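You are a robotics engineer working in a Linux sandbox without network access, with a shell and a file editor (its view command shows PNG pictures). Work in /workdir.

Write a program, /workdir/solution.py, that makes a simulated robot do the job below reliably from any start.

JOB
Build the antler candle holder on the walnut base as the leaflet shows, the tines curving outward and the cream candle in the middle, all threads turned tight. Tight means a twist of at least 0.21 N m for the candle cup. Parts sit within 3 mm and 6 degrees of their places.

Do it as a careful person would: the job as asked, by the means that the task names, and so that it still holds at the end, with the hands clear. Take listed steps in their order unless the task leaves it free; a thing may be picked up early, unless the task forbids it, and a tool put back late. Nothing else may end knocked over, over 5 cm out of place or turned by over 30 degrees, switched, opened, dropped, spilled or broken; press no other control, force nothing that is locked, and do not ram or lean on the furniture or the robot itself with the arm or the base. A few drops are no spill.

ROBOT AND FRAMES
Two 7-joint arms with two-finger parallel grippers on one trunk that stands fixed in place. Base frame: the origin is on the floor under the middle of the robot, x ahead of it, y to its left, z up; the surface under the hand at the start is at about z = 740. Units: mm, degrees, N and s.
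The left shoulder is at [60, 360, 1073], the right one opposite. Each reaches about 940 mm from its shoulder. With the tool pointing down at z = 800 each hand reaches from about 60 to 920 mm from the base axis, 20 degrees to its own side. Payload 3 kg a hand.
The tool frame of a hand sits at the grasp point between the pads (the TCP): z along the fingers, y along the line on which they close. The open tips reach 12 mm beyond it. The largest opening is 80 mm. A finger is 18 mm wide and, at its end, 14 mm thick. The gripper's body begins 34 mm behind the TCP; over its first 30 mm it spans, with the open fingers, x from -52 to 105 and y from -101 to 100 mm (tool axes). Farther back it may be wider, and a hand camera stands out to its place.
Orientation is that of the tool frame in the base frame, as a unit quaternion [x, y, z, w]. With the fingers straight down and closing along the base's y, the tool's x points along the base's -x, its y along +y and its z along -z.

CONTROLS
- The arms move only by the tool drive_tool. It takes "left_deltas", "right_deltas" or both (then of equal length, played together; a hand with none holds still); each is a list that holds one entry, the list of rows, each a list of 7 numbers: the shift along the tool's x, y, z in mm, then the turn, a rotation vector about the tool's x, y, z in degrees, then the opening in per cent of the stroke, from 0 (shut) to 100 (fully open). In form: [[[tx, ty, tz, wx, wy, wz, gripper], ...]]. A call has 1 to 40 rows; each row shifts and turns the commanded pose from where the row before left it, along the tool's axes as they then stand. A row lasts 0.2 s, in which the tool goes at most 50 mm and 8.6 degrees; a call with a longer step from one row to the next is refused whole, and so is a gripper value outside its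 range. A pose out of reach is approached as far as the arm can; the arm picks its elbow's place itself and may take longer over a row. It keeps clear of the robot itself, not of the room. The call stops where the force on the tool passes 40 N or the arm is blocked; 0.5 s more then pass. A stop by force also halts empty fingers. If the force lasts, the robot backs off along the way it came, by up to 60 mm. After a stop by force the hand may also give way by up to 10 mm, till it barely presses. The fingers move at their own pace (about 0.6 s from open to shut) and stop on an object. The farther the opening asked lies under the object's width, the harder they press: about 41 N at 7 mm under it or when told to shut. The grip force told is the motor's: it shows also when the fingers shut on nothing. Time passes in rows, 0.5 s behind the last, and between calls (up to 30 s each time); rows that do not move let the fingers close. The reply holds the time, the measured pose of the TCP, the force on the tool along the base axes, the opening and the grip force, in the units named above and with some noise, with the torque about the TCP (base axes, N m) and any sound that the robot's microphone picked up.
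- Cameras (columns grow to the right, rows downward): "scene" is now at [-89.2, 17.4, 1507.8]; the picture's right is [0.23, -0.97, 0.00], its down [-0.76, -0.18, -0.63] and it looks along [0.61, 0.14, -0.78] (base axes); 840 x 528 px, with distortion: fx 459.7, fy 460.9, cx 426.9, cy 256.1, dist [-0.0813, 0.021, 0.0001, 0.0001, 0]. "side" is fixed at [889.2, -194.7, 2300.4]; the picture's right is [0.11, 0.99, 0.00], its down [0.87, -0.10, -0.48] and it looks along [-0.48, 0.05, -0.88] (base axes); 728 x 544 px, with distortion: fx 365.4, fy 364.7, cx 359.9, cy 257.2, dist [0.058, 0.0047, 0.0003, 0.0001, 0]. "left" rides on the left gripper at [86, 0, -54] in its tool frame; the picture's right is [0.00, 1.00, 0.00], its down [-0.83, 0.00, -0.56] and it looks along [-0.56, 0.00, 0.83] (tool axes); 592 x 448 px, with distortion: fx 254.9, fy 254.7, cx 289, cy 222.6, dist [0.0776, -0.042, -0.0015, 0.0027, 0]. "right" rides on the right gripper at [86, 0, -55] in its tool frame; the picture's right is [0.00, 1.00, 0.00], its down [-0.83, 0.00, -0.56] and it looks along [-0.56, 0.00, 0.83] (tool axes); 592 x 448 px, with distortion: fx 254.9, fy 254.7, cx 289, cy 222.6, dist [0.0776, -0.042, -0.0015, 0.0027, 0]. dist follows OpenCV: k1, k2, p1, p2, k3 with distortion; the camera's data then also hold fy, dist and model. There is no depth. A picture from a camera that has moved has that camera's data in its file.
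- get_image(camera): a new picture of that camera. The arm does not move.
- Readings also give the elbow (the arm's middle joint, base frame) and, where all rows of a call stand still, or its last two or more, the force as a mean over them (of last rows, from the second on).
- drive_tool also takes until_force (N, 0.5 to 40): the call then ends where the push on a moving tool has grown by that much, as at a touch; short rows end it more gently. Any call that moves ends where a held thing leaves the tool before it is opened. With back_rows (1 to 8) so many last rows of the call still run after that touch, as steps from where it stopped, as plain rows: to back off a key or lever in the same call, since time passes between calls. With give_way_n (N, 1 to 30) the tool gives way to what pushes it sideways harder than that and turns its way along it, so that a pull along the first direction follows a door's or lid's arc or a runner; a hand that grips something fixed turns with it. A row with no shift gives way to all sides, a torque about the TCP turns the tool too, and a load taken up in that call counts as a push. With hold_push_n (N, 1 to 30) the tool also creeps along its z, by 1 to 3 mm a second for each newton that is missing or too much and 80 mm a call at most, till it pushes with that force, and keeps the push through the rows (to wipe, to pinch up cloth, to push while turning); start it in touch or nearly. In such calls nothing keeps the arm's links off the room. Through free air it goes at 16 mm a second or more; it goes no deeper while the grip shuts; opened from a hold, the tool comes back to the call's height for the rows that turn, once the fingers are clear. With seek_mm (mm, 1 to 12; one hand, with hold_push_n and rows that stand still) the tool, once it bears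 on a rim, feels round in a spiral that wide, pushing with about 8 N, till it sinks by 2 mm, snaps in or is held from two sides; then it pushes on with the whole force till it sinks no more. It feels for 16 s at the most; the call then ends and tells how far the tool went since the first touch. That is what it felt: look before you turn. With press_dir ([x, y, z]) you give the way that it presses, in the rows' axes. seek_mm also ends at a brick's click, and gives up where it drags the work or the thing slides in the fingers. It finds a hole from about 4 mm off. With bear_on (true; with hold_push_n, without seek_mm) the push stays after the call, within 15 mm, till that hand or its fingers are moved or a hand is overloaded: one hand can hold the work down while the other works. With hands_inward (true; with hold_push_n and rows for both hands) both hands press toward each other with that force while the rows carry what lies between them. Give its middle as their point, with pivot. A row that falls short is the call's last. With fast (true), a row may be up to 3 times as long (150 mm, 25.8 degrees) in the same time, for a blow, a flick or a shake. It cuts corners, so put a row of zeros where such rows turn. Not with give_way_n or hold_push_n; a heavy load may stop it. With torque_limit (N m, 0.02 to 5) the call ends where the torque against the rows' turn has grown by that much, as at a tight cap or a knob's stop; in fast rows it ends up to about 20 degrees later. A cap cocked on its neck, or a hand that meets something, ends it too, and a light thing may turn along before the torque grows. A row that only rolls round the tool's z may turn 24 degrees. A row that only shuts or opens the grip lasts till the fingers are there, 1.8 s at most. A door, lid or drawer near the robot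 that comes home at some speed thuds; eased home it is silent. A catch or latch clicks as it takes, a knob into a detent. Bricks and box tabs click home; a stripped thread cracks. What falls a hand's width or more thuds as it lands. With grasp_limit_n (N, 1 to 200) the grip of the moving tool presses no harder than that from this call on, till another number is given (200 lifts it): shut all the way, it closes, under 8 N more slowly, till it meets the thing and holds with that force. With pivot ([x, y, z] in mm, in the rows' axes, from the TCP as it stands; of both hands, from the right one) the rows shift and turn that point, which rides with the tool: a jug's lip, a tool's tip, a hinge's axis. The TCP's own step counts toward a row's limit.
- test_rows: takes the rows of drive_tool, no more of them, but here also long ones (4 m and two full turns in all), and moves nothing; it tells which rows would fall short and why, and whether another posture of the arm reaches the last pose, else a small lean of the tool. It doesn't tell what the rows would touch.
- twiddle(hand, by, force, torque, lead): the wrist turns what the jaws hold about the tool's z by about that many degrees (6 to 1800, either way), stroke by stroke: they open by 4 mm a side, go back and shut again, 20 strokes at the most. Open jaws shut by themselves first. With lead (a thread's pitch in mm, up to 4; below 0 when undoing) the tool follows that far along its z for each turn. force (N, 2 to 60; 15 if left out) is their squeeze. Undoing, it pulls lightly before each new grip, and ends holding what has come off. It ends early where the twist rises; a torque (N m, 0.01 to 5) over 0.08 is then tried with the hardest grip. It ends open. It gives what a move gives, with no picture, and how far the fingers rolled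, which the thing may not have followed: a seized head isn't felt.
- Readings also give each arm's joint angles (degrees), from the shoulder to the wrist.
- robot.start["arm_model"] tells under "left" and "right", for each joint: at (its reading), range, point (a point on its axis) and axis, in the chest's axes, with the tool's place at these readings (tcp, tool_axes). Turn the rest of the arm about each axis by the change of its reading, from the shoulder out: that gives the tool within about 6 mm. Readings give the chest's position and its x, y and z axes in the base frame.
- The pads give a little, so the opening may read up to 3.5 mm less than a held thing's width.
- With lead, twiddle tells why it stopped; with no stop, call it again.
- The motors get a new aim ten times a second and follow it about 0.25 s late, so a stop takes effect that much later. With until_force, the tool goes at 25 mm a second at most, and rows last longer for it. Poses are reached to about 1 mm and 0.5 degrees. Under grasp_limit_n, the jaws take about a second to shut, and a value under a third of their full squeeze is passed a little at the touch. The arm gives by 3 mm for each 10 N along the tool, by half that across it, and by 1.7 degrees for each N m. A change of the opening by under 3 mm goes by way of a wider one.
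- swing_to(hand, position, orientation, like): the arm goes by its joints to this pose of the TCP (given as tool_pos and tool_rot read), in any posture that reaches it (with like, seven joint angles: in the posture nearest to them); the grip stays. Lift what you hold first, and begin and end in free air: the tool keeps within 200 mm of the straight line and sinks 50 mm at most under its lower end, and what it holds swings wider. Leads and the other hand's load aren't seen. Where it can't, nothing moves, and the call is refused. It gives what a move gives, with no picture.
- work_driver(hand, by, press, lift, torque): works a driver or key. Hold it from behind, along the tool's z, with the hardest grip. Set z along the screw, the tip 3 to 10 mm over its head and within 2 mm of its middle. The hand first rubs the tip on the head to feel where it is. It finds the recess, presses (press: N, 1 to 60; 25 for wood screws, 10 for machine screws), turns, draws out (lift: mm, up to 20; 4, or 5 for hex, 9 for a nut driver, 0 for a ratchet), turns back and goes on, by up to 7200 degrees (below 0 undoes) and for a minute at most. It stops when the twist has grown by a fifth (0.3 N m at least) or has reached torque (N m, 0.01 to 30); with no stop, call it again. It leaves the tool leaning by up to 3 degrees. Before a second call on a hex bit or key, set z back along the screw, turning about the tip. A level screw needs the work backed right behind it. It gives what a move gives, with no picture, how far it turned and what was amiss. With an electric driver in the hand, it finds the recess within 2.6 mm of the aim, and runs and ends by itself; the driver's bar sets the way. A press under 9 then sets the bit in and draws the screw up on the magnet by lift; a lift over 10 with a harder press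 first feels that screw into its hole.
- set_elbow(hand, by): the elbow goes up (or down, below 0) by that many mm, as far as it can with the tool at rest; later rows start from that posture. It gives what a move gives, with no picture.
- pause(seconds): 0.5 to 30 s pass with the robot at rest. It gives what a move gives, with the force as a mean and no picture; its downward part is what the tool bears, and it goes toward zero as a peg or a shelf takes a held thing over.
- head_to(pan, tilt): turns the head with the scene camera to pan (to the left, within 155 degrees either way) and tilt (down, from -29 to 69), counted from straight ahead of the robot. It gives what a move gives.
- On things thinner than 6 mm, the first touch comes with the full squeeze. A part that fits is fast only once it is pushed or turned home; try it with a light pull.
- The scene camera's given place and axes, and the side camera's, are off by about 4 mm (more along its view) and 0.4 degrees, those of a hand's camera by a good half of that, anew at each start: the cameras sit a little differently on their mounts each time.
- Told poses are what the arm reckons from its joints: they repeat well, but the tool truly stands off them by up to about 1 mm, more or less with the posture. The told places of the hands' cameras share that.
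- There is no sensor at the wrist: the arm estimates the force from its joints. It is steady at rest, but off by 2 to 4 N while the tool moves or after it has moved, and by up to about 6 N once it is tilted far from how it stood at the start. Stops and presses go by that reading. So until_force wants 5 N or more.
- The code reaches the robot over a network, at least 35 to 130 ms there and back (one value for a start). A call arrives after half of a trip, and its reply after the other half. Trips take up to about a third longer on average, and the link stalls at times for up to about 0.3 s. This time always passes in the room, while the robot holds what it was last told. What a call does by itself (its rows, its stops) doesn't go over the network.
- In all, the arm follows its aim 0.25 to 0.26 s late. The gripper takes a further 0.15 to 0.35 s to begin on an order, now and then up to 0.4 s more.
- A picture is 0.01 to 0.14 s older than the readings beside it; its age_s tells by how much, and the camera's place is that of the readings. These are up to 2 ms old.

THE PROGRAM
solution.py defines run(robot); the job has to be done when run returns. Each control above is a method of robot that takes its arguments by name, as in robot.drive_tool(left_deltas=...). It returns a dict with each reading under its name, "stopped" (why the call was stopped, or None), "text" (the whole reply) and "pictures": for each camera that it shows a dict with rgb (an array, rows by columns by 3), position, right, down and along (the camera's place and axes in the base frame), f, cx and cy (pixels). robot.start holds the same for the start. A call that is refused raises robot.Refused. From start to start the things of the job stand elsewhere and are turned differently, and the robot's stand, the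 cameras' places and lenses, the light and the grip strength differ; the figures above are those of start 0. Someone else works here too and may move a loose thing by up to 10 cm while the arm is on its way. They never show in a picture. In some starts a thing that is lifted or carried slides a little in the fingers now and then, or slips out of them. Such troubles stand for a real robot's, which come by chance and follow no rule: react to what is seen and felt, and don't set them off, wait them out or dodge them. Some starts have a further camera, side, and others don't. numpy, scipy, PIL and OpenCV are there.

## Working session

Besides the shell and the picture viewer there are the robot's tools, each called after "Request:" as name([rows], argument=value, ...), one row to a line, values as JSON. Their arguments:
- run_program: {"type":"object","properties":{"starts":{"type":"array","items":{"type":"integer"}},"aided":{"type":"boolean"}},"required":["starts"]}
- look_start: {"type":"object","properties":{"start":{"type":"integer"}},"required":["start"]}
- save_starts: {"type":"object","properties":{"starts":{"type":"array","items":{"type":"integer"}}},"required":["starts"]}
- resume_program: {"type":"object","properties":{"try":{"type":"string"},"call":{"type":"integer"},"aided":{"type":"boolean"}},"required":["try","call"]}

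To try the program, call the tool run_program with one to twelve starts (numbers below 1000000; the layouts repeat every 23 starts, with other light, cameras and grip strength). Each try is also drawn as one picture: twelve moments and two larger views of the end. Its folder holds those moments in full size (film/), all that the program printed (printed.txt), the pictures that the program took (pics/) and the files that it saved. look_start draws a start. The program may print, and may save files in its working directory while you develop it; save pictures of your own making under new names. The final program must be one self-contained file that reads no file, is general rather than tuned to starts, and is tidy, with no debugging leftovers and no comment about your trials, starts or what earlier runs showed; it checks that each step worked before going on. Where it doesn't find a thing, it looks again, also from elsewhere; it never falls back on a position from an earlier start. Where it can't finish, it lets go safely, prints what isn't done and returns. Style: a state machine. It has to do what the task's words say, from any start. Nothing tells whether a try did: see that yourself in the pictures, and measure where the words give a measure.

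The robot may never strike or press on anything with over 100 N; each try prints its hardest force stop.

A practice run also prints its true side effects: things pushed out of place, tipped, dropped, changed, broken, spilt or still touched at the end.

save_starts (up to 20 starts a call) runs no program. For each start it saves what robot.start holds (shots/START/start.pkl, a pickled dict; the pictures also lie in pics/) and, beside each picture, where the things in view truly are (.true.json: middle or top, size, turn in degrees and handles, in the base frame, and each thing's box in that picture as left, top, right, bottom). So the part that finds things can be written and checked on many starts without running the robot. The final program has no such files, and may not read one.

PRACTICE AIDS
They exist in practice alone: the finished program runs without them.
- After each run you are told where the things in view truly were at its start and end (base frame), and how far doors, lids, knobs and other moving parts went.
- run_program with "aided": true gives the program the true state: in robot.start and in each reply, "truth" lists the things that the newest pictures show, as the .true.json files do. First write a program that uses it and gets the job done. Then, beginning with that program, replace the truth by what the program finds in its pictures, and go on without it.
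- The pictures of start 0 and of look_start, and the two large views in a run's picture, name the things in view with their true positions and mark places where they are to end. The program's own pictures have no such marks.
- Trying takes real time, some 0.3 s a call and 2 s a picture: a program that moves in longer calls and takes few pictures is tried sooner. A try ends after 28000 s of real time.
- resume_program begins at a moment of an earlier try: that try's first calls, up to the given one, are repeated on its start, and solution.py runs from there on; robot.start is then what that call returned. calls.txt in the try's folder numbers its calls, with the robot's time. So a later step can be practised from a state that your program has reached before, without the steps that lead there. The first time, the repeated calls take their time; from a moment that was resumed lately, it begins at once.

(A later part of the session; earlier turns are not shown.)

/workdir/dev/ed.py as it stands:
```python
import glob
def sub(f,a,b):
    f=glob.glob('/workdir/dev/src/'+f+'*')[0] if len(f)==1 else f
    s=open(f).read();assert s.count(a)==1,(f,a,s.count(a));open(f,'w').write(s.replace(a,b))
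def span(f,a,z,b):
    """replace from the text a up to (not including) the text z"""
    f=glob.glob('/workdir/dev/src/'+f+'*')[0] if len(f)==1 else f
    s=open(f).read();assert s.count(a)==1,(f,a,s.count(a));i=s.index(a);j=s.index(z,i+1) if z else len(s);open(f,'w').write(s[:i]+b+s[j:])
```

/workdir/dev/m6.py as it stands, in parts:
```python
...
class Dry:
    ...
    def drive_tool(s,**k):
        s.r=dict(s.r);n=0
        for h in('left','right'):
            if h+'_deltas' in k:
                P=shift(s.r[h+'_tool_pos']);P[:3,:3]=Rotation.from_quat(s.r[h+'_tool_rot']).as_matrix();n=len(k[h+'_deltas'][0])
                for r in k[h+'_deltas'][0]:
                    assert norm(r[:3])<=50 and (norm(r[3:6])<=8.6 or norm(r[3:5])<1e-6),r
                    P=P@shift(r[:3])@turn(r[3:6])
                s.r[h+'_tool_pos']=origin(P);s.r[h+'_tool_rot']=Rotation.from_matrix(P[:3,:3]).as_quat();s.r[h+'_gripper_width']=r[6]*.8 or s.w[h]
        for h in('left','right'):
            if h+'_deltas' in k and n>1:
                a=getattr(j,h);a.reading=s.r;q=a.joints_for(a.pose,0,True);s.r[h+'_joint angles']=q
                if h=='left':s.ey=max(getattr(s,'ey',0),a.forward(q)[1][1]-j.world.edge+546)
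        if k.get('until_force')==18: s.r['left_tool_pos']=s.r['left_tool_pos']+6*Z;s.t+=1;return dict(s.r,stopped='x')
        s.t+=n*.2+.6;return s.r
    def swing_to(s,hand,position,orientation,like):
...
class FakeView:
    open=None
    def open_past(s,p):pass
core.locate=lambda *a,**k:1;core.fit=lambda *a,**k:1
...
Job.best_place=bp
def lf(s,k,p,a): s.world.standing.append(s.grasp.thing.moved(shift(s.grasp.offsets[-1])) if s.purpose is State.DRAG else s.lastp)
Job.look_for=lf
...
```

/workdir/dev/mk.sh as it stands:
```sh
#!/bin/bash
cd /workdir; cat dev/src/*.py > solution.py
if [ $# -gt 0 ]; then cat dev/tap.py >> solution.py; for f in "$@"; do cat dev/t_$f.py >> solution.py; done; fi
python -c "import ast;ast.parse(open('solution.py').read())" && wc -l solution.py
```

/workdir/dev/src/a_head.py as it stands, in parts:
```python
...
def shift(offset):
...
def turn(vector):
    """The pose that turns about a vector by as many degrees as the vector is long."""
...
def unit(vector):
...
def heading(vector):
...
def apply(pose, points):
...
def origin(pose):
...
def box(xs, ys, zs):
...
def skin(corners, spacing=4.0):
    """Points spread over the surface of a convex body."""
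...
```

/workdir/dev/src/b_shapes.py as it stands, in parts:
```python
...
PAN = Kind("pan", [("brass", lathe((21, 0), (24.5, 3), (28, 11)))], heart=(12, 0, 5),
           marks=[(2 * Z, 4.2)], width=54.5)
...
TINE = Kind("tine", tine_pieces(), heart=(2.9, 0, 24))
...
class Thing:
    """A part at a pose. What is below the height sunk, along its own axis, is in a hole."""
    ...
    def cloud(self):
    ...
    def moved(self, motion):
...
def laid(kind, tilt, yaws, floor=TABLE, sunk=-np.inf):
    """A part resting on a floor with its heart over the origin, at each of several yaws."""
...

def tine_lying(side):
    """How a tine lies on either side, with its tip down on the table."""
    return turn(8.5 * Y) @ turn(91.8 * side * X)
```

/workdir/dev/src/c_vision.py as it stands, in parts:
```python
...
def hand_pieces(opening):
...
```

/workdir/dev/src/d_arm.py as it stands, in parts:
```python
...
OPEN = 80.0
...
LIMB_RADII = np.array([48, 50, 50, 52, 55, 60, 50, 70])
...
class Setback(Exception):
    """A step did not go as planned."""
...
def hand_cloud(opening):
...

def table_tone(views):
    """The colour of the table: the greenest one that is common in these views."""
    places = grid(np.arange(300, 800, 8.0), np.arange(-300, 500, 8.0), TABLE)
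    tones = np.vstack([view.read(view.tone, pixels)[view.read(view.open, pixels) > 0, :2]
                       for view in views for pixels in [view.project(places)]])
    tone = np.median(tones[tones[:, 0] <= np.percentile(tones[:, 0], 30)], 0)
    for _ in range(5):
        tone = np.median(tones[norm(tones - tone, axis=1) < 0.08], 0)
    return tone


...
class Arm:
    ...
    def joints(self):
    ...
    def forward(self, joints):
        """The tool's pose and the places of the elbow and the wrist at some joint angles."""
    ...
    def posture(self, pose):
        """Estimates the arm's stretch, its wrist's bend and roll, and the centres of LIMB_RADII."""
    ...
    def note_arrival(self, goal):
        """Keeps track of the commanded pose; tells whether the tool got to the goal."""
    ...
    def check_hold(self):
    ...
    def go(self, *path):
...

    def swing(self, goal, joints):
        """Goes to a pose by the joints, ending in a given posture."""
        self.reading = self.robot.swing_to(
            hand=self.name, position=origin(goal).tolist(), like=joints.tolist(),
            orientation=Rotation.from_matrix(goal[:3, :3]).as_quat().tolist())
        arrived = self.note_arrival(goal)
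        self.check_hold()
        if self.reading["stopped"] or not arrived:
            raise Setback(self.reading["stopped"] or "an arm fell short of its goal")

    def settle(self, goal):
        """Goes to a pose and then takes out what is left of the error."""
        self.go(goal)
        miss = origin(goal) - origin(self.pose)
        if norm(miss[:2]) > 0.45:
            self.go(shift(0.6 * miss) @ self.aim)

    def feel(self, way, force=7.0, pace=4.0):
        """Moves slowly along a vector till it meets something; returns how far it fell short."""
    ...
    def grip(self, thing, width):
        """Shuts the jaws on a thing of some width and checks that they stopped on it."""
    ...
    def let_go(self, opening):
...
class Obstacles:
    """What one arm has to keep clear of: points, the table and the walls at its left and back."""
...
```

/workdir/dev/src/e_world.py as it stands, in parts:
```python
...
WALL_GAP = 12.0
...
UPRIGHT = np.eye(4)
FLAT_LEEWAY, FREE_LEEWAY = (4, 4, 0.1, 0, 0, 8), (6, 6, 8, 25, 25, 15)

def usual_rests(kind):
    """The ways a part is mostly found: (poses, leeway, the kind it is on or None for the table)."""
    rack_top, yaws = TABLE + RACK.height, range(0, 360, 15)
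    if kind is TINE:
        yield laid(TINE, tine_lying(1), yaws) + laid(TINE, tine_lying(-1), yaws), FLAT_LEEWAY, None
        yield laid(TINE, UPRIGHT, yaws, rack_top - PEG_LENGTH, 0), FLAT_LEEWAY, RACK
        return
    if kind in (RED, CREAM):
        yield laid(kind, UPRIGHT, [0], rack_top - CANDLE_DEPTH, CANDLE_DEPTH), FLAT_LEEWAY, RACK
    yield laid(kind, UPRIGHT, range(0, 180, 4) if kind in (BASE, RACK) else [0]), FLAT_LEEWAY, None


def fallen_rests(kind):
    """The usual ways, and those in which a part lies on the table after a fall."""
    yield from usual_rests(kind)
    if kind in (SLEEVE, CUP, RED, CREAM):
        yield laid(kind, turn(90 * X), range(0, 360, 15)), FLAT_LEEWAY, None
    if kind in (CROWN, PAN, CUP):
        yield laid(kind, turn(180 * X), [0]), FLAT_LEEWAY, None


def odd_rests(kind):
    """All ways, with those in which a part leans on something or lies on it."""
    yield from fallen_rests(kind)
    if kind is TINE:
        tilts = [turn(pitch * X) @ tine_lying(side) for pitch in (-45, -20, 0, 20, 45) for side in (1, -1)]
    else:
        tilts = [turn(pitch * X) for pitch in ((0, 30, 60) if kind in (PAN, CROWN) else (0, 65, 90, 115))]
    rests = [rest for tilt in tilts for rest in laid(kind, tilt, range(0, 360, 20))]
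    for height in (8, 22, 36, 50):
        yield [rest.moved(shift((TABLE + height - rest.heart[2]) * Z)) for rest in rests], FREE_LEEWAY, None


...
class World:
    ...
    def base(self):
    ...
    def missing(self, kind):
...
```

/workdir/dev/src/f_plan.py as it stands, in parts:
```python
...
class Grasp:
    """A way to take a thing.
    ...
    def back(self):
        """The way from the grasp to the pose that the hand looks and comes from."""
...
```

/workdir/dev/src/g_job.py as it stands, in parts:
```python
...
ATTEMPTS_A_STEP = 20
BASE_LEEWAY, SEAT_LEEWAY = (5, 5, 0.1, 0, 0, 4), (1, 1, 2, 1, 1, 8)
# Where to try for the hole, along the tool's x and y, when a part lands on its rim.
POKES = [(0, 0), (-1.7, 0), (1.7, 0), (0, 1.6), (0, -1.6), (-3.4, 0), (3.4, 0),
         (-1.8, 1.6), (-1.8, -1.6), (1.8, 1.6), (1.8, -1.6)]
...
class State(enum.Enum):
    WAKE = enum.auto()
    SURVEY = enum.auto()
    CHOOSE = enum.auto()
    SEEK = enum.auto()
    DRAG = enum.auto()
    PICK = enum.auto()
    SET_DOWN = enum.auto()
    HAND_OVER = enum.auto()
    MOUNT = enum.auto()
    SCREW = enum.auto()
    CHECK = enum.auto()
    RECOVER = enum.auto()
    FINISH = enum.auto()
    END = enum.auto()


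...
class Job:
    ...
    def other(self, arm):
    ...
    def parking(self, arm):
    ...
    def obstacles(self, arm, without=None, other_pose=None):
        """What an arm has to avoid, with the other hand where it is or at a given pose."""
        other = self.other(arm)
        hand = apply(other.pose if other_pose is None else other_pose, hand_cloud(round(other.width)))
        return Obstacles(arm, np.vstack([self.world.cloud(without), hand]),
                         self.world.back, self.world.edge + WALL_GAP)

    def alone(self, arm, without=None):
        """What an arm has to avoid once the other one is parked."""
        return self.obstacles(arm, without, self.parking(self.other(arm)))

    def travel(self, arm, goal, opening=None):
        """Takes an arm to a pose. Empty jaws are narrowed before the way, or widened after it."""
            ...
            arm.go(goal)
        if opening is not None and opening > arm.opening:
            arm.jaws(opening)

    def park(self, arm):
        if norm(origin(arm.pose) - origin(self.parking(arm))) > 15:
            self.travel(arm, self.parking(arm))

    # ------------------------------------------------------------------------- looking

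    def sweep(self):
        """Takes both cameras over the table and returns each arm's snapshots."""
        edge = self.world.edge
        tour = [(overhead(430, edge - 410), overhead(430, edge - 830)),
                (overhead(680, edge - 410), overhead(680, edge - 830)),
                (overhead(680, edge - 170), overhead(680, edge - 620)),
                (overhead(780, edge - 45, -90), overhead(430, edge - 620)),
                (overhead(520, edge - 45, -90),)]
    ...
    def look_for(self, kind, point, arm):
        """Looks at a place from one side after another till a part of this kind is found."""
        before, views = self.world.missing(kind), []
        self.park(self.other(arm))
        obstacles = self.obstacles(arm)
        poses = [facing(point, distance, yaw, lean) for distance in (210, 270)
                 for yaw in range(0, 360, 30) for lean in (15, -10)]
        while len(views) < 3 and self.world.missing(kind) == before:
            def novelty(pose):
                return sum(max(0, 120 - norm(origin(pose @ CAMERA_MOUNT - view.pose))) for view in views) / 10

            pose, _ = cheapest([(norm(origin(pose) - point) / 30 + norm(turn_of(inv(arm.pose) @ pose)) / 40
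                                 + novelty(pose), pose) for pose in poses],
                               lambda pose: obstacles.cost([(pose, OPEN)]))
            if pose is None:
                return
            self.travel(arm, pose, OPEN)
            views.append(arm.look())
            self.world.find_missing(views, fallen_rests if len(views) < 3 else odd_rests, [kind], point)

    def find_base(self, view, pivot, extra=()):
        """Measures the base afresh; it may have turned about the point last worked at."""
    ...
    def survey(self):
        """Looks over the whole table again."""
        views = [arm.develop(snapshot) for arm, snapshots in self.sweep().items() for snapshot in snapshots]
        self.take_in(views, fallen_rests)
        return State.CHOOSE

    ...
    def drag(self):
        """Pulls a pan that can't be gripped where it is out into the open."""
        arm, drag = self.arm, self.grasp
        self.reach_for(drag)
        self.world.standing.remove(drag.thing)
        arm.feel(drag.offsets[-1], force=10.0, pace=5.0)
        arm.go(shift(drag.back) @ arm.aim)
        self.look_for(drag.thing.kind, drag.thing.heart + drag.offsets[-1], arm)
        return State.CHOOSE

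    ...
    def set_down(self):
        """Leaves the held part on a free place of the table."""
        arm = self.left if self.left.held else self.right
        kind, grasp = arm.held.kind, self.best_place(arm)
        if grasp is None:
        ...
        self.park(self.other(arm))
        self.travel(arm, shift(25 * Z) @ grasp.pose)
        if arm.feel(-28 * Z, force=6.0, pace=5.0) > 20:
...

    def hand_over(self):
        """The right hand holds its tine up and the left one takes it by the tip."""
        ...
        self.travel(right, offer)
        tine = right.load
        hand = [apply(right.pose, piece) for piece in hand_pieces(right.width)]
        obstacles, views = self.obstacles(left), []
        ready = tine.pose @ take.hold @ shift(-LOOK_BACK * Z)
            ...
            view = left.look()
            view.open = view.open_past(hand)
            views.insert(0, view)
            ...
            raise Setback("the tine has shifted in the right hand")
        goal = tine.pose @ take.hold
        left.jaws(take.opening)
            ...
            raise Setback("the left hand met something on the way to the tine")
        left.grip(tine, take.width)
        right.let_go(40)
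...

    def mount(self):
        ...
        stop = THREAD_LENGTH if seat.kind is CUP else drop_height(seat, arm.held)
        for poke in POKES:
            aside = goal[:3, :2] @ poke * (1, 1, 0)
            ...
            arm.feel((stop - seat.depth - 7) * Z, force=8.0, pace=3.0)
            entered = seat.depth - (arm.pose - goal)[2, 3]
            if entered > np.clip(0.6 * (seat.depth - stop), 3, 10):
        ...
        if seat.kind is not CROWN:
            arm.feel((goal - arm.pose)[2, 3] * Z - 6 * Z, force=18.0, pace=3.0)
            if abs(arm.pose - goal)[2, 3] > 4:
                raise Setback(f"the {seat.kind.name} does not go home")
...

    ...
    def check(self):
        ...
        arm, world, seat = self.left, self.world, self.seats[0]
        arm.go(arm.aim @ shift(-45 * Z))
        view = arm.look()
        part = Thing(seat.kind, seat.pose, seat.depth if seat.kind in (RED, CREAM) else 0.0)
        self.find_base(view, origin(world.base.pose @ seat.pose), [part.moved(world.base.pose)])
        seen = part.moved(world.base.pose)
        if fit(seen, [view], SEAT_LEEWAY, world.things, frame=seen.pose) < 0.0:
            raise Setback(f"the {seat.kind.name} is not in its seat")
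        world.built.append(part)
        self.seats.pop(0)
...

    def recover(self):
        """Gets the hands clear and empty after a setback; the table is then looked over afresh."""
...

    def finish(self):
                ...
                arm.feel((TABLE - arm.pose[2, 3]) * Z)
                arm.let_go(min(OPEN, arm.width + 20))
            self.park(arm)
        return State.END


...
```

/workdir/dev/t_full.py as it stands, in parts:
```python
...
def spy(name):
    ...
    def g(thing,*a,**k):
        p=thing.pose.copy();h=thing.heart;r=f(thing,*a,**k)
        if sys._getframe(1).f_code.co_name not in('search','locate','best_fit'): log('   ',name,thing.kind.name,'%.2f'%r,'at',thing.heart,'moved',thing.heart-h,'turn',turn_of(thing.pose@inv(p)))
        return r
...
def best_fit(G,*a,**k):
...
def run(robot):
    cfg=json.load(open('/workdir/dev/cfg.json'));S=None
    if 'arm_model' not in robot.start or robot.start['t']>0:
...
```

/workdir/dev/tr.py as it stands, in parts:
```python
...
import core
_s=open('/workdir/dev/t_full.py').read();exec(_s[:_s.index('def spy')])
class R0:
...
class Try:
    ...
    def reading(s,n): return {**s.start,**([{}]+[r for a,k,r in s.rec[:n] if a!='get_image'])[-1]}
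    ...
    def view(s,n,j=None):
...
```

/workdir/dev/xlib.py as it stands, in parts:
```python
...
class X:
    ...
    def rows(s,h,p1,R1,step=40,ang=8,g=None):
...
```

View /workdir/v/a.png

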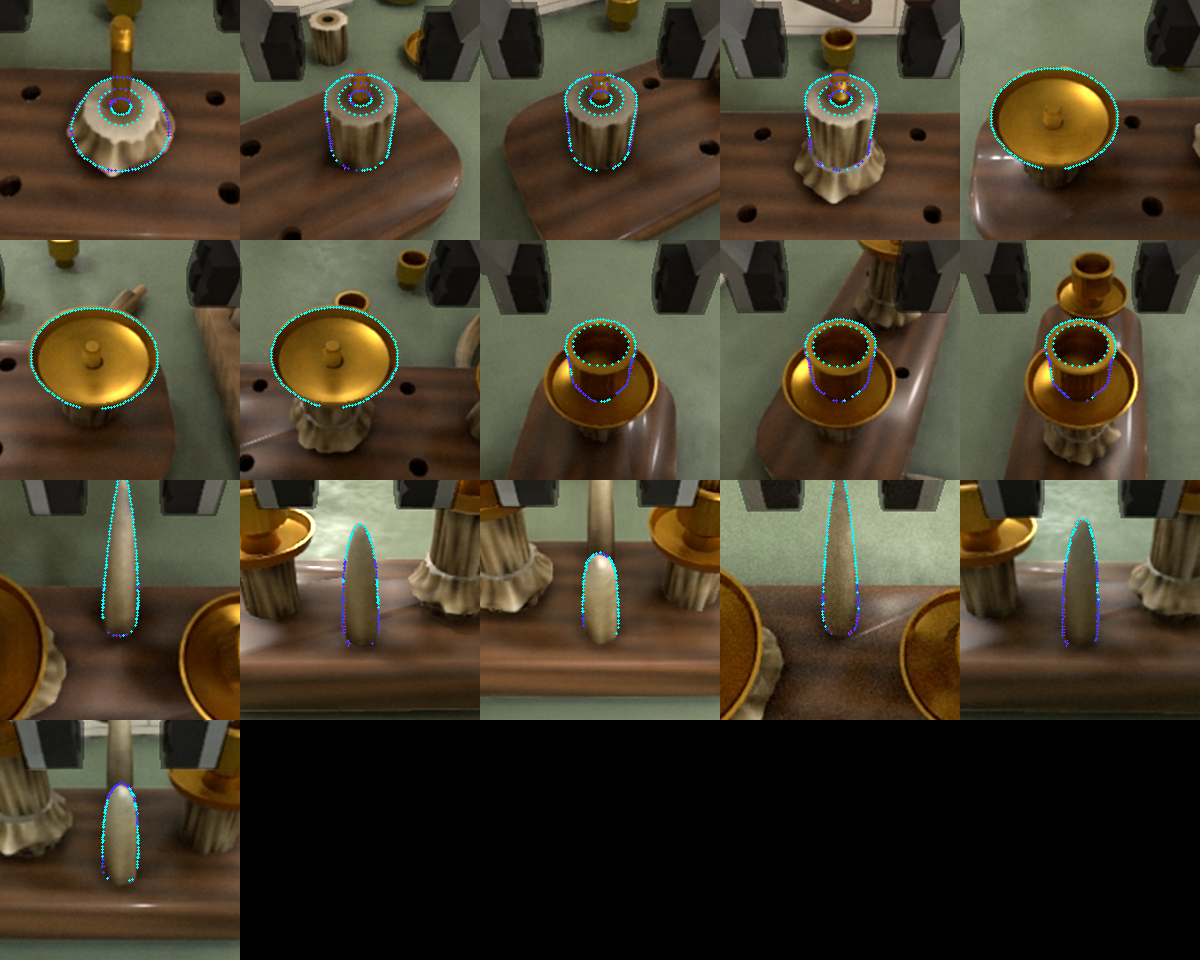

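```bash
cd /workdir/dev; cat > /tmp/e.py <<'EOF'
import sys;sys.path.insert(0,'/workdir/dev')
from ed import *
span('b','def tine_lying(side):',None,'''def tine_lying(roll):
    """How a tine lies on the table, rolled by some degrees from lying on its back."""
    return turn((93.9 + 14.1 * np.cos(np.radians(roll))) * X) @ turn((90 + roll) * Z)
''')
sub('e','''FLAT_LEEWAY, FREE_LEEWAY =''','''ON_ITS_SIDE, ON_ITS_BACK = (98.5, -98.5), (0, 35, -35)
FLAT_LEEWAY, FREE_LEEWAY =''')
sub('e','yield laid(TINE, tine_lying(1), yaws) + laid(TINE, tine_lying(-1), yaws), FLAT_LEEWAY, None','yield [rest for roll in ON_ITS_SIDE for rest in laid(TINE, tine_lying(roll), yaws)], FLAT_LEEWAY, None')
sub('e','''    yield from usual_rests(kind)
''','''    yield from usual_rests(kind)
    if kind is TINE:
        yield [rest for roll in ON_ITS_BACK for rest in laid(TINE, tine_lying(roll), range(0, 360, 15))], FLAT_LEEWAY, None
''')
sub('e','tine_lying(side) for pitch in (-45, -20, 0, 20, 45) for side in (1, -1)]','tine_lying(roll) for pitch in (-45, -20, 0, 20, 45) for roll in ON_ITS_SIDE]')
span('d','    def swing(self, goal, joints):','    def settle','''    def swing(self, goal, joints):
        """Goes to a pose by the joints, ending in a given posture; failing that, along the same way by rows."""
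        try:
            self.reading = self.robot.swing_to(
                hand=self.name, position=origin(goal).tolist(), like=joints.tolist(),
                orientation=Rotation.from_matrix(goal[:3, :3]).as_quat().tolist())
        except self.robot.Refused:
            self.go(*[self.forward(between)[0] for between in np.linspace(self.joints, joints, 5)[1:-1]], goal)
            return
        arrived = self.note_arrival(goal)
        self.check_hold()
        if self.reading["stopped"] or not arrived:
            raise Setback(self.reading["stopped"] or "an arm fell short of its goal")

''')
sub('d','''def table_tone(views):''','''BALL = unit(skin(box(*[(-1, 1)] * 3), 0.5))


def table_tone(views):''')
span('g','        hand = apply(other.pose if other_pose','    def alone','''        pose = other.pose if other_pose is None else other_pose
        limbs = [centre + radius * BALL for centre, radius in zip(other.posture(pose)[3], LIMB_RADII)]
        return Obstacles(arm, np.vstack([self.world.cloud(without), apply(pose, hand_cloud(round(other.width))), *limbs]),
                         self.world.back, self.world.edge + WALL_GAP)

''')
sub('g','''    # ------------------------------------------------------------------------- looking
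''','''    def park_both(self):
        for arm in sorted((self.left, self.right), key=lambda arm: -norm(origin(arm.pose - self.parking(arm)))):
            self.park(arm)

    # ------------------------------------------------------------------------- looking
''')
sub('g','''        """Looks over the whole table again."""
''','''        """Looks over the whole table again."""
        self.park_both()
''')
sub('g','''                arm.let_go(min(OPEN, arm.width + 20))
            self.park(arm)
''','''                arm.let_go(min(OPEN, arm.width + 20))
        self.park_both()
''')
sub('g','''one side after another till a part of this kind is found."""''','''one side after another; tells whether a part of this kind was found."""''')
sub('g','''            if pose is None:
                return
''','''            if pose is None:
                break
''')
sub('g','''odd_rests, [kind], point)
''','''odd_rests, [kind], point)
        return self.world.missing(kind) < before
''')
span('g','        self.travel(arm, shift(25 * Z) @ grasp.pose)','    def hand_over','''        self.travel(arm, shift(50 * Z) @ grasp.pose)
        arm.feel(origin(grasp.pose - arm.pose) - Z, force=6.0)
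        arm.let_go(min(OPEN, grasp.opening))
        arm.go(shift(grasp.back) @ arm.aim)
        self.failed_poses.pop()
        if not self.look_for(kind, grasp.thing.heart, arm):
            raise Setback(f"the {kind.name} is not where it was left")
        return State.CHOOSE

''')
sub('g','''        self.look_for(drag.thing.kind, drag.thing.heart + drag.offsets[-1], arm)
''','''        if not self.look_for(PAN, drag.thing.heart + drag.offsets[-1], arm):
            raise Setback("the pan did not come along")
''')
span('g','        tine = right.load\n','        obstacles, views = self.obstacles(left), []','''        tine = right.load
        fingers = [apply(right.pose, piece) for piece in hand_pieces(right.width)[1:]]
''')
span('g','            view.open = view.open_past(hand)','        goal = tine.pose @ take.hold','''            eye = origin(view.pose)
            view.open = view.open_past([p for p in fingers if norm(p.mean(0) - eye) < norm(origin(offer) - eye)])
            views.insert(0, view)
        slips = ([shift(slide * X) for slide in (0, 5, -5, 10)] + [turn(pivot * Y) for pivot in (-10, 10, -25, -45)]
                 + [turn(roll * X) for roll in (30, -30, 60, -60, 90, -90)])
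        agreement, seen = best_fit([right.held.moved(right.pose @ slip) for slip in slips], views,
                                   (3, 3, 3, 0.5, 3, 2), frame=right.pose, reach=8.0, slack=0.4)
        if agreement < 0.22:
            raise Setback("the tine has shifted in the right hand")
        if norm(seen.cloud - tine.cloud, axis=1).max() > 12:
            right.held = seen.moved(inv(right.pose))
            raise Setback("the tine has turned in the right hand")
''')
sub('g','goal = tine.pose @ take.hold','goal = seen.pose @ take.hold')
sub('g','left.grip(tine, take.width)','left.grip(seen, take.width)')
span('g','        for poke in POKES:','            entered =','''        force, pace = (6.0, 1.5) if seat.kind is TINE else (8.0, 3.0)
        for poke in POKES:
            aside = unit(goal[:2, :2].T).T @ poke
            arm.settle(shift((*aside, seat.depth + 5)) @ goal)
            arm.feel((stop - seat.depth - 8) * Z, force, pace)
''')
sub('g','''            if abs(arm.pose - goal)[2, 3] > 4:''','''            if abs(arm.pose - goal)[2, 3] > 5:''')
sub('g','''Z - 6 * Z, force=18.0''','''Z - 7 * Z, force=18.0''')
span('g','        seen = part.moved(world.base.pose)','        world.built.append(part)','''        place = world.base.pose @ seat.pose
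        yaws = (0, 8, -8, 16, -16, 26, -26) if seat.kind is TINE else [0]
        agreement, seen = best_fit([Thing(seat.kind, place @ turn(yaw * Z), part.sunk) for yaw in yaws],
                                   [view], SEAT_LEEWAY, world.things, frame=place)
        if agreement < 0.3:
            raise Setback(f"the {seat.kind.name} is not in its seat")
        askew = heading((inv(place) @ seen.pose)[:3, 0])
        if seat.kind is TINE and abs(askew) > MOST_ASKEW and self.attempts_left > 0:
            self.grasp = Grasp(Thing(TINE, place @ turn(askew * Z)), inv(place) @ last_hold, arm.held_width)
            return State.STRAIGHTEN
''')
sub('g','''        arm.go(arm.aim @ shift(-45 * Z))
''','''        last_hold = arm.aim
        arm.go(last_hold @ shift(-45 * Z))
''')
sub('g','''    def recover(self):''','''    def straighten(self):
        """Turns a tine in its hole till it curves straight outward."""
        arm, grasp, opening = self.left, self.grasp, self.left.opening
        self.attempts_left -= 4
        arm.settle(grasp.pose @ shift(-40 * Z))
        arm.feel(origin(grasp.pose - arm.pose))
        arm.grip(grasp.thing, grasp.width)
        arm.go(self.world.base.pose @ self.seats[0].pose @ grasp.hold)
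        arm.let_go(opening)
        return State.CHECK

    def recover(self):''')
sub('g','''    RECOVER = enum''','''    STRAIGHTEN = enum.auto()
    RECOVER = enum''')
sub('g','(1, 1, 2, 1, 1, 8)\n','(1, 1, 2, 0.3, 0.3, 8)\nMOST_ASKEW = 3.8\n')
sub('/workdir/dev/m6.py',"+6*Z;s.t+=1","+7*Z;s.t+=1")
sub('/workdir/dev/m6.py',"if s.purpose is State.DRAG else s.lastp)","if s.purpose is State.DRAG else s.lastp);return True")
sub('/workdir/dev/m6.py',"    open=None\n","    open=None;pose=np.eye(4)\n")
sub('/workdir/dev/t_full.py',"not in('search','locate','best_fit')","not in('search','locate','best_fit','<genexpr>')")
EOF
python /tmp/e.py; python -c "
from core import *
C=(TINE.corners.min(0)+TINE.corners.max(0))/2
print(len(BALL),[apply(laid(TINE,tine_lying(r),[0])[0].pose,C)[2] for r in(0,35,98.5)])"; (timeout 560 python m6.py 2 3  > /tmp/a.txt 2>&1 & timeout 560 python m6.py 16 17 > /tmp/b.txt 2>&1; wait; cat /tmp/a.txt /tmp/b.txt)
```

```text
98 [np.float64(755.6213172205112), np.float64(754.1481864172945), np.float64(746.6090453983542)]
All done.
2 ey 411 sim 643 cpu 47 {'PICK': 14, 'MOUN': 11} pan:r cup:r tin:l tin:l15 tin:l15 tin:l31o35
All done.
3 ey 386 sim 667 cpu 55 {'CHOO': 13, 'PICK': 12, 'MOUN': 10, 'SET_': 12} sle:r15 pan:r15 tin:l tin:l15 tin:l10o15 tin:l22o20
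16 ey 366 sim 399 cpu 29 {'PICK': 9} cro:r15 sle:r pan:r15 cup:r tin:r45 FAIL PICK tine the right arm has no free way
All done.
17 ey 401 sim 660 cpu 59 {'CHOO': 13, 'PICK': 14, 'SET_': 13, 'MOUN': 11} cro:r15 sle:r30 sle:r42o9 tin:l15 tin:lg3 tin:l45g4 tin:l32o31g3
```

```bash
cd /workdir/dev; echo '{"only":[10,11,12,13],"most":4}' > cfg.json; ./mk.sh full
```

```text
1959 solution.py
```

Request:
run_program(starts=[0,4,7,8,20,21,22,9], aided=true)

```text
start 0: the program ran to its end; ended at 415 s after 210 calls; force stops 0; side effects: none; picture: runs/017_start0/film.png
truly, at the start (base frame, mm): walnut base middle [624.0, 117.0, 797.0], turned -90.0 degrees; knobbly antler crown middle [744.0, -187.0, 753.0], turned 103.0 degrees; antler sleeve middle [761.0, 119.0, 757.0], turned -1.0 degrees; drip pan middle [540.0, -114.0, 745.0], turned -68.0 degrees; candle middle [669.0, 370.0, 783.0], turned 90.0 degrees; antler sleeve middle [866.0, -158.0, 757.0], turned 159.0 degrees; drip pan middle [353.0, -5.0, 745.0], turned 91.0 degrees; candle middle [599.0, 370.0, 783.0], turned 90.0 degrees; antler sleeve middle [543.0, -212.0, 757.0], turned -150.0 degrees; drip pan middle [498.0, 71.0, 745.0], turned 77.0 degrees; candle middle [923.0, 380.0, 778.0], turned 170.0 degrees; antler tine middle [486.0, 199.0, 746.0], turned -89.0 degrees; antler tine middle [519.0, 495.0, 746.0], turned -129.0 degrees; antler tine middle [746.0, 249.0, 746.0], turned -127.0 degrees; antler tine middle [803.0, 291.0, 746.0], turned -142.0 degrees; candle cup middle [393.0, 188.0, 756.0], turned -50.0 degrees
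truly, at the end (base frame, mm): walnut base middle [624.0, 117.0, 797.0], turned -90.0 degrees; knobbly antler crown middle [744.0, -187.0, 753.0], turned 103.0 degrees; antler sleeve middle [761.0, 119.0, 757.0], turned -1.0 degrees; drip pan middle [540.0, -114.0, 745.0], turned -68.0 degrees; candle middle [669.0, 370.0, 783.0], turned 90.0 degrees; antler sleeve middle [866.0, -158.0, 757.0], turned 159.0 degrees; drip pan middle [353.0, -5.0, 745.0], turned 91.0 degrees; candle middle [599.0, 370.0, 783.0], turned 90.0 degrees; antler sleeve middle [543.0, -212.0, 757.0], turned -150.0 degrees; drip pan middle [498.0, 71.0, 745.0], turned 77.0 degrees; candle middle [923.0, 380.0, 778.0], turned 170.0 degrees; antler tine middle [663.0, 67.0, 809.0], turned -91.0 degrees; antler tine middle [585.0, 167.0, 809.0], turned 89.0 degrees; antler tine middle [585.0, 67.0, 809.0], turned 90.0 degrees; antler tine middle [663.0, 167.0, 809.0], turned -89.0 degrees; candle cup middle [393.0, 188.0, 756.0], turned -50.0 degrees
All done.
real 750

start 4: the program ran to its end; ended at 330 s after 164 calls; force stops 0; side effects: candle tine is still touched; picture: runs/017_start4/film.png
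truly, at the start (base frame, mm): walnut base middle [678.0, 142.0, 797.0], turned -90.0 degrees; knobbly antler crown middle [802.0, -1.0, 753.0], turned -63.0 degrees; antler sleeve middle [509.0, -89.0, 757.0], turned -175.0 degrees; drip pan middle [520.0, 81.0, 745.0], turned 141.0 degrees; candle middle [704.0, 343.0, 783.0], turned 93.0 degrees; antler sleeve middle [853.0, -231.0, 757.0], turned -75.0 degrees; drip pan middle [452.0, -241.0, 745.0], turned -113.0 degrees; candle middle [635.0, 339.0, 783.0], turned 93.0 degrees; antler sleeve middle [716.0, -57.0, 757.0], turned -137.0 degrees; drip pan middle [621.0, -170.0, 745.0], turned -20.0 degrees; candle middle [746.0, 487.0, 778.0], turned 45.0 degrees; antler tine middle [498.0, 197.0, 746.0], turned -73.0 degrees; antler tine middle [531.0, 167.0, 746.0], turned 90.0 degrees; antler tine middle [830.0, 326.0, 755.0], turned 133.0 degrees; antler tine middle [902.0, 417.0, 746.0], turned -7.0 degrees; candle cup middle [529.0, 275.0, 756.0], turned 80.0 degrees
truly, at the end (base frame, mm): walnut base middle [678.0, 142.0, 797.0], turned -90.0 degrees; knobbly antler crown middle [802.0, -1.0, 753.0], turned -63.0 degrees; antler sleeve middle [514.0, -152.0, 757.0], turned -175.0 degrees; drip pan middle [520.0, 81.0, 745.0], turned 141.0 degrees; candle middle [703.0, 351.0, 783.0], turned 98.0 degrees; antler sleeve middle [853.0, -231.0, 757.0], turned -75.0 degrees; drip pan middle [452.0, -241.0, 745.0], turned -113.0 degrees; candle middle [633.0, 342.0, 783.0], turned 97.0 degrees; antler sleeve middle [716.0, -57.0, 757.0], turned -137.0 degrees; drip pan middle [621.0, -170.0, 745.0], turned -20.0 degrees; candle middle [746.0, 487.0, 778.0], turned 45.0 degrees; antler tine middle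 [640.0, 93.0, 809.0], turned 89.0 degrees; antler tine middle [717.0, 92.0, 809.0], turned -88.0 degrees; antler tine middle [717.0, 192.0, 809.0], turned -88.0 degrees; antler tine middle [471.0, 55.0, 942.0], turned 80.0 degrees; candle cup middle [529.0, 275.0, 756.0], turned 80.0 degrees
call 163 MOUNT: the right arm has no free way
call 163 SET_DOWN: the right arm has no free way
call 163 SET_DOWN: the right arm has no free way
call 163 SET_DOWN: the right arm has no free way
quit, left 1
real 650

start 7: the program ran to its end; ended at 514 s after 258 calls; force stops 0; side effects: none; picture: runs/017_start7/film.png
truly, at the start (base frame, mm): walnut base middle [624.0, 167.0, 797.0], turned -90.0 degrees; knobbly antler crown middle [647.0, -24.0, 753.0], turned 164.0 degrees; antler sleeve middle [745.0, -35.0, 757.0], turned 32.0 degrees; drip pan middle [412.0, 38.0, 745.0], turned -19.0 degrees; candle middle [669.0, 420.0, 783.0], turned 90.0 degrees; antler sleeve middle [609.0, -109.0, 757.0], turned 13.0 degrees; drip pan middle [508.0, 100.0, 745.0], turned 81.0 degrees; candle middle [599.0, 420.0, 783.0], turned 90.0 degrees; antler sleeve middle [377.0, -103.0, 757.0], turned -60.0 degrees; drip pan middle [457.0, -73.0, 745.0], turned 155.0 degrees; candle middle [739.0, 420.0, 783.0], turned 90.0 degrees; antler tine middle [501.0, 248.0, 746.0], turned 167.0 degrees; antler tine middle [560.0, 503.0, 747.0], turned 47.0 degrees; antler tine middle [759.0, 298.0, 746.0], turned 154.0 degrees; antler tine middle [877.0, 463.0, 746.0], turned 166.0 degrees; candle cup middle [558.0, 349.0, 756.0], turned -132.0 degrees
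truly, at the end (base frame, mm): walnut base middle [624.0, 167.0, 797.0], turned -90.0 degrees; knobbly antler crown middle [647.0, -24.0, 753.0], turned 164.0 degrees; antler sleeve middle [745.0, -35.0, 757.0], turned 32.0 degrees; drip pan middle [412.0, 38.0, 745.0], turned -19.0 degrees; candle middle [699.0, 418.0, 783.0], turned 91.0 degrees; antler sleeve middle [609.0, -109.0, 757.0], turned 13.0 degrees; drip pan middle [508.0, 100.0, 745.0], turned 81.0 degrees; candle middle [629.0, 421.0, 783.0], turned 76.0 degrees; antler sleeve middle [377.0, -103.0, 757.0], turned -60.0 degrees; drip pan middle [457.0, -73.0, 745.0], turned 155.0 degrees; candle middle [769.0, 414.0, 783.0], turned 97.0 degrees; antler tine middle [662.0, 118.0, 809.0], turned -89.0 degrees; antler tine middle [585.0, 218.0, 809.0], turned 90.0 degrees; antler tine middle [585.0, 117.0, 809.0], turned 88.0 degrees; antler tine middle [663.0, 218.0, 809.0], turned -89.0 degrees; candle cup middle [558.0, 349.0, 756.0], turned -132.0 degrees
call 94 HAND_OVER: the left hand met something on the way to the tine
call 98 SET_DOWN: an arm fell short of its goal
All done.
real 866

start 8: the program ran to its end; ended at 318 s after 162 calls; force stops 1, the hardest at 40 N; side effects: none; picture: runs/017_start8/film.png
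truly, at the start (base frame, mm): walnut base middle [581.0, 246.0, 797.0], turned 174.0 degrees; knobbly antler crown middle [684.0, -25.0, 753.0], turned -58.0 degrees; antler sleeve middle [557.0, -170.0, 757.0], turned -69.0 degrees; drip pan middle [651.0, -164.0, 745.0], turned 44.0 degrees; candle middle [700.0, 364.0, 783.0], turned 87.0 degrees; antler sleeve middle [853.0, -180.0, 757.0], turned -107.0 degrees; drip pan middle [578.0, -259.0, 745.0], turned -109.0 degrees; candle middle [630.0, 368.0, 783.0], turned 87.0 degrees; antler sleeve middle [814.0, 144.0, 757.0], turned -68.0 degrees; drip pan middle [821.0, -18.0, 745.0], turned 128.0 degrees; candle middle [770.0, 361.0, 783.0], turned 87.0 degrees; antler tine middle [610.0, 526.0, 746.0], turned -113.0 degrees; antler tine middle [631.0, 104.0, 746.0], turned 70.0 degrees; antler tine middle [876.0, 451.0, 746.0], turned 12.0 degrees; antler tine middle [798.0, 270.0, 746.0], turned 86.0 degrees; candle cup middle [596.0, 15.0, 756.0], turned -81.0 degrees
truly, at the end (base frame, mm): walnut base middle [581.0, 246.0, 797.0], turned 174.0 degrees; knobbly antler crown middle [684.0, -25.0, 753.0], turned -58.0 degrees; antler sleeve middle [556.0, -171.0, 757.0], turned -68.0 degrees; drip pan middle [651.0, -164.0, 745.0], turned 43.0 degrees; candle middle [700.0, 364.0, 783.0], turned 87.0 degrees; antler sleeve middle [853.0, -180.0, 757.0], turned -107.0 degrees; drip pan middle [578.0, -259.0, 745.0], turned -109.0 degrees; candle middle [630.0, 368.0, 783.0], turned 87.0 degrees; antler sleeve middle [814.0, 144.0, 757.0], turned -68.0 degrees; drip pan middle [821.0, -18.0, 745.0], turned 128.0 degrees; candle middle [770.0, 361.0, 783.0], turned 87.0 degrees; antler tine middle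 [610.0, 526.0, 746.0], turned -113.0 degrees; antler tine middle [635.0, 279.0, 809.0], turned -6.0 degrees; antler tine middle [672.0, -116.0, 765.0], turned 88.0 degrees; antler tine middle [627.0, 202.0, 809.0], turned 175.0 degrees; candle cup middle [596.0, 15.0, 756.0], turned -81.0 degrees
call 72 HAND_OVER: the tine has turned in the right hand
call 159 HAND_OVER: the left hand met something on the way to the tine
call 160 RECOVER: an arm fell short of its goal
call 162 SET_DOWN: stopped in row 4 (right hand): the force on the tool passed its limit at 40 N (the readings are from after the stop); the commanded pose is now the measured one
quit, left 2
real 584

start 20: the program ran to its end; ended at 640 s after 311 calls; force stops 0; side effects: none; picture: runs/017_start20/film.png
truly, at the start (base frame, mm): walnut base middle [631.0, 164.0, 797.0], turned -4.0 degrees; knobbly antler crown middle [633.0, -142.0, 753.0], turned -164.0 degrees; antler sleeve middle [705.0, -94.0, 757.0], turned 48.0 degrees; drip pan middle [489.0, -11.0, 745.0], turned 22.0 degrees; candle middle [608.0, 400.0, 783.0], turned 106.0 degrees; antler sleeve middle [774.0, -73.0, 757.0], turned -170.0 degrees; drip pan middle [625.0, -28.0, 745.0], turned 152.0 degrees; candle middle [691.0, 267.0, 778.0], turned 124.0 degrees; antler sleeve middle [764.0, -146.0, 757.0], turned -26.0 degrees; drip pan middle [421.0, -116.0, 745.0], turned -139.0 degrees; candle middle [676.0, 419.0, 783.0], turned 106.0 degrees; antler tine middle [467.0, 322.0, 750.0], turned -92.0 degrees; antler tine middle [512.0, 281.0, 746.0], turned 72.0 degrees; antler tine middle [712.0, 518.0, 754.0], turned -94.0 degrees; antler tine middle [828.0, 464.0, 746.0], turned 140.0 degrees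; candle cup middle [704.0, -21.0, 756.0], turned 169.0 degrees
truly, at the end (base frame, mm): walnut base middle [631.0, 164.0, 797.0], turned -4.0 degrees; knobbly antler crown middle [633.0, -142.0, 753.0], turned -164.0 degrees; antler sleeve middle [705.0, -94.0, 757.0], turned 48.0 degrees; drip pan middle [489.0, -11.0, 745.0], turned 22.0 degrees; candle middle [441.0, -240.0, 778.0], turned 105.0 degrees; antler sleeve middle [774.0, -73.0, 757.0], turned -170.0 degrees; drip pan middle [625.0, -28.0, 745.0], turned 152.0 degrees; candle middle [691.0, 267.0, 778.0], turned 124.0 degrees; antler sleeve middle [764.0, -146.0, 757.0], turned -26.0 degrees; drip pan middle [421.0, -116.0, 745.0], turned -139.0 degrees; candle middle [521.0, -180.0, 778.0], turned 107.0 degrees; antler tine middle [678.0, 122.0, 809.0], turned 176.0 degrees; antler tine middle [584.0, 207.0, 809.0], turned -4.0 degrees; antler tine middle [712.0, 518.0, 754.0], turned -94.0 degrees; antler tine middle [683.0, 199.0, 809.0], turned -4.0 degrees; candle cup middle [704.0, -21.0, 756.0], turned 169.0 degrees
call 158 MOUNT: the tine does not go home
call 266 SEEK: no tine is to be had
call 289 SEEK: no tine is to be had
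call 311 SEEK: no tine is to be had
quit, left 1
real 1081

start 21: the program ran to its end; ended at 990 s after 282 calls; force stops 0; side effects: none; picture: runs/017_start21/film.png
truly, at the start (base frame, mm): walnut base middle [662.0, 238.0, 797.0], turned -111.0 degrees; knobbly antler crown middle [880.0, -58.0, 753.0], turned -176.0 degrees; antler sleeve middle [639.0, -18.0, 757.0], turned 145.0 degrees; drip pan middle [563.0, -1.0, 745.0], turned -139.0 degrees; candle middle [661.0, 448.0, 783.0], turned 91.0 degrees; antler sleeve middle [481.0, 33.0, 757.0], turned 96.0 degrees; drip pan middle [343.0, -16.0, 745.0], turned 48.0 degrees; candle middle [591.0, 447.0, 783.0], turned 91.0 degrees; antler sleeve middle [809.0, 7.0, 757.0], turned -101.0 degrees; drip pan middle [469.0, 193.0, 745.0], turned 47.0 degrees; candle middle [620.0, 601.0, 778.0], turned 123.0 degrees; antler tine middle [382.0, 365.0, 746.0], turned 142.0 degrees; antler tine middle [360.0, 490.0, 746.0], turned -113.0 degrees; antler tine middle [735.0, 653.0, 746.0], turned 95.0 degrees; antler tine middle [898.0, 568.0, 746.0], turned -34.0 degrees; candle cup middle [824.0, 531.0, 756.0], turned 1.0 degrees
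truly, at the end (base frame, mm): walnut base middle [662.0, 238.0, 797.0], turned -111.0 degrees; knobbly antler crown middle [880.0, -58.0, 753.0], turned -176.0 degrees; antler sleeve middle [639.0, -18.0, 757.0], turned 145.0 degrees; drip pan middle [563.0, -1.0, 745.0], turned -139.0 degrees; candle middle [661.0, 448.0, 783.0], turned 91.0 degrees; antler sleeve middle [481.0, 33.0, 757.0], turned 96.0 degrees; drip pan middle [343.0, -16.0, 745.0], turned 48.0 degrees; candle middle [591.0, 447.0, 783.0], turned 91.0 degrees; antler sleeve middle [809.0, 7.0, 757.0], turned -101.0 degrees; drip pan middle [469.0, 193.0, 745.0], turned 47.0 degrees; candle middle [620.0, 601.0, 778.0], turned 123.0 degrees; antler tine middle [680.0, 177.0, 809.0], turned -110.0 degrees; antler tine middle [607.0, 206.0, 809.0], turned 69.0 degrees; antler tine middle [735.0, 653.0, 746.0], turned 95.0 degrees; antler tine middle [898.0, 568.0, 746.0], turned -34.0 degrees; candle cup middle [479.0, -100.0, 756.0], turned -13.0 degrees
call 72 PICK: the tine slipped out of the fingers
call 73 RECOVER: stopped in row 2 (left hand): the held thing left the tool; the commanded pose is now the measured one
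call 232 SEEK: an arm fell short of its goal
call 280 SEEK: the right arm has no free way
quit, left 2
real 5229

start 22: the program ran to its end; ended at 743 s after 361 calls; force stops 1, the hardest at 40 N; side effects: none; picture: runs/017_start22/film.png
truly, at the start (base frame, mm): walnut base middle [612.0, 192.0, 797.0], turned -93.0 degrees; knobbly antler crown middle [815.0, -141.0, 753.0], turned -123.0 degrees; antler sleeve middle [551.0, -81.0, 757.0], turned -71.0 degrees; drip pan middle [637.0, -147.0, 745.0], turned -120.0 degrees; candle middle [659.0, 433.0, 783.0], turned 93.0 degrees; antler sleeve middle [661.0, -68.0, 757.0], turned -22.0 degrees; drip pan middle [452.0, 213.0, 745.0], turned 28.0 degrees; candle middle [590.0, 429.0, 783.0], turned 93.0 degrees; antler sleeve middle [441.0, 41.0, 757.0], turned 172.0 degrees; drip pan middle [420.0, -160.0, 745.0], turned -179.0 degrees; candle middle [729.0, 437.0, 783.0], turned 93.0 degrees; antler tine middle [515.0, 443.0, 746.0], turned 119.0 degrees; antler tine middle [382.0, 388.0, 746.0], turned 160.0 degrees; antler tine middle [774.0, 211.0, 746.0], turned -65.0 degrees; antler tine middle [857.0, 504.0, 746.0], turned 38.0 degrees; candle cup middle [726.0, 352.0, 756.0], turned -79.0 degrees
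truly, at the end (base frame, mm): walnut base middle [613.0, 192.0, 797.0], turned -93.0 degrees; knobbly antler crown middle [815.0, -141.0, 753.0], turned -123.0 degrees; antler sleeve middle [551.0, -81.0, 757.0], turned -71.0 degrees; drip pan middle [637.0, -147.0, 745.0], turned -120.0 degrees; candle middle [659.0, 433.0, 783.0], turned 93.0 degrees; antler sleeve middle [661.0, -68.0, 757.0], turned -22.0 degrees; drip pan middle [452.0, 213.0, 745.0], turned 28.0 degrees; candle middle [590.0, 429.0, 783.0], turned 93.0 degrees; antler sleeve middle [441.0, 41.0, 757.0], turned 172.0 degrees; drip pan middle [420.0, -160.0, 745.0], turned -179.0 degrees; candle middle [729.0, 437.0, 783.0], turned 93.0 degrees; antler tine middle [654.0, 242.0, 809.0], turned -84.0 degrees; antler tine middle [571.0, 144.0, 809.0], turned 87.0 degrees; antler tine middle [649.0, 141.0, 809.0], turned -93.0 degrees; antler tine middle [362.0, 119.0, 755.0], turned 89.0 degrees; candle cup middle [726.0, 352.0, 756.0], turned -79.0 degrees
call 169 CHECK: the tine is not in its seat
call 231 MOUNT: the base is not where it was
call 324 MOUNT: the tine does not find its seat
call 360 PICK: the tine slipped out of the fingers
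quit, left 2
real 1259

start 9: the program ran to its end; ended at 213 s after 104 calls; force stops 0; side effects: candle tine is still touched; picture: runs/017_start9/film.png
truly, at the start (base frame, mm): walnut base middle [646.0, 104.0, 797.0], turned -89.0 degrees; knobbly antler crown middle [688.0, -108.0, 753.0], turned -13.0 degrees; antler sleeve middle [514.0, -206.0, 757.0], turned -115.0 degrees; drip pan middle [434.0, 107.0, 745.0], turned 145.0 degrees; candle middle [669.0, 370.0, 783.0], turned 90.0 degrees; antler sleeve middle [378.0, 28.0, 757.0], turned -110.0 degrees; drip pan middle [613.0, -89.0, 745.0], turned 84.0 degrees; candle middle [599.0, 370.0, 783.0], turned 90.0 degrees; antler sleeve middle [769.0, 142.0, 757.0], turned 121.0 degrees; drip pan middle [464.0, 0.0, 745.0], turned -131.0 degrees; candle middle [840.0, 495.0, 778.0], turned 30.0 degrees; antler tine middle [513.0, 411.0, 746.0], turned -155.0 degrees; antler tine middle [761.0, 225.0, 746.0], turned -61.0 degrees; antler tine middle [698.0, 439.0, 793.0], turned 0.0 degrees; antler tine middle [723.0, 499.0, 746.0], turned 17.0 degrees; candle cup middle [479.0, 288.0, 756.0], turned 29.0 degrees
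truly, at the end (base frame, mm): walnut base middle [646.0, 104.0, 797.0], turned -89.0 degrees; knobbly antler crown middle [688.0, -108.0, 753.0], turned -13.0 degrees; antler sleeve middle [514.0, -206.0, 757.0], turned -115.0 degrees; drip pan middle [434.0, 107.0, 745.0], turned 145.0 degrees; candle middle [669.0, 370.0, 783.0], turned 90.0 degrees; antler sleeve middle [378.0, 28.0, 757.0], turned -110.0 degrees; drip pan middle [613.0, -89.0, 745.0], turned 84.0 degrees; candle middle [599.0, 370.0, 783.0], turned 90.0 degrees; antler sleeve middle [769.0, 142.0, 757.0], turned 121.0 degrees; drip pan middle [464.0, 0.0, 745.0], turned -131.0 degrees; candle middle [840.0, 495.0, 778.0], turned 30.0 degrees; antler tine middle [552.0, -24.0, 877.0], turned 77.0 degrees; antler tine middle [687.0, 55.0, 809.0], turned -89.0 degrees; antler tine middle [698.0, 439.0, 793.0], turned 0.0 degrees; antler tine middle [723.0, 499.0, 746.0], turned 17.0 degrees; candle cup middle [479.0, 288.0, 756.0], turned 29.0 degrees
call 103 MOUNT: the right arm has no free way
call 103 SET_DOWN: the right arm has no free way
call 103 SET_DOWN: the right arm has no free way
call 103 SET_DOWN: the right arm has no free way
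quit, left 3
real 434
```

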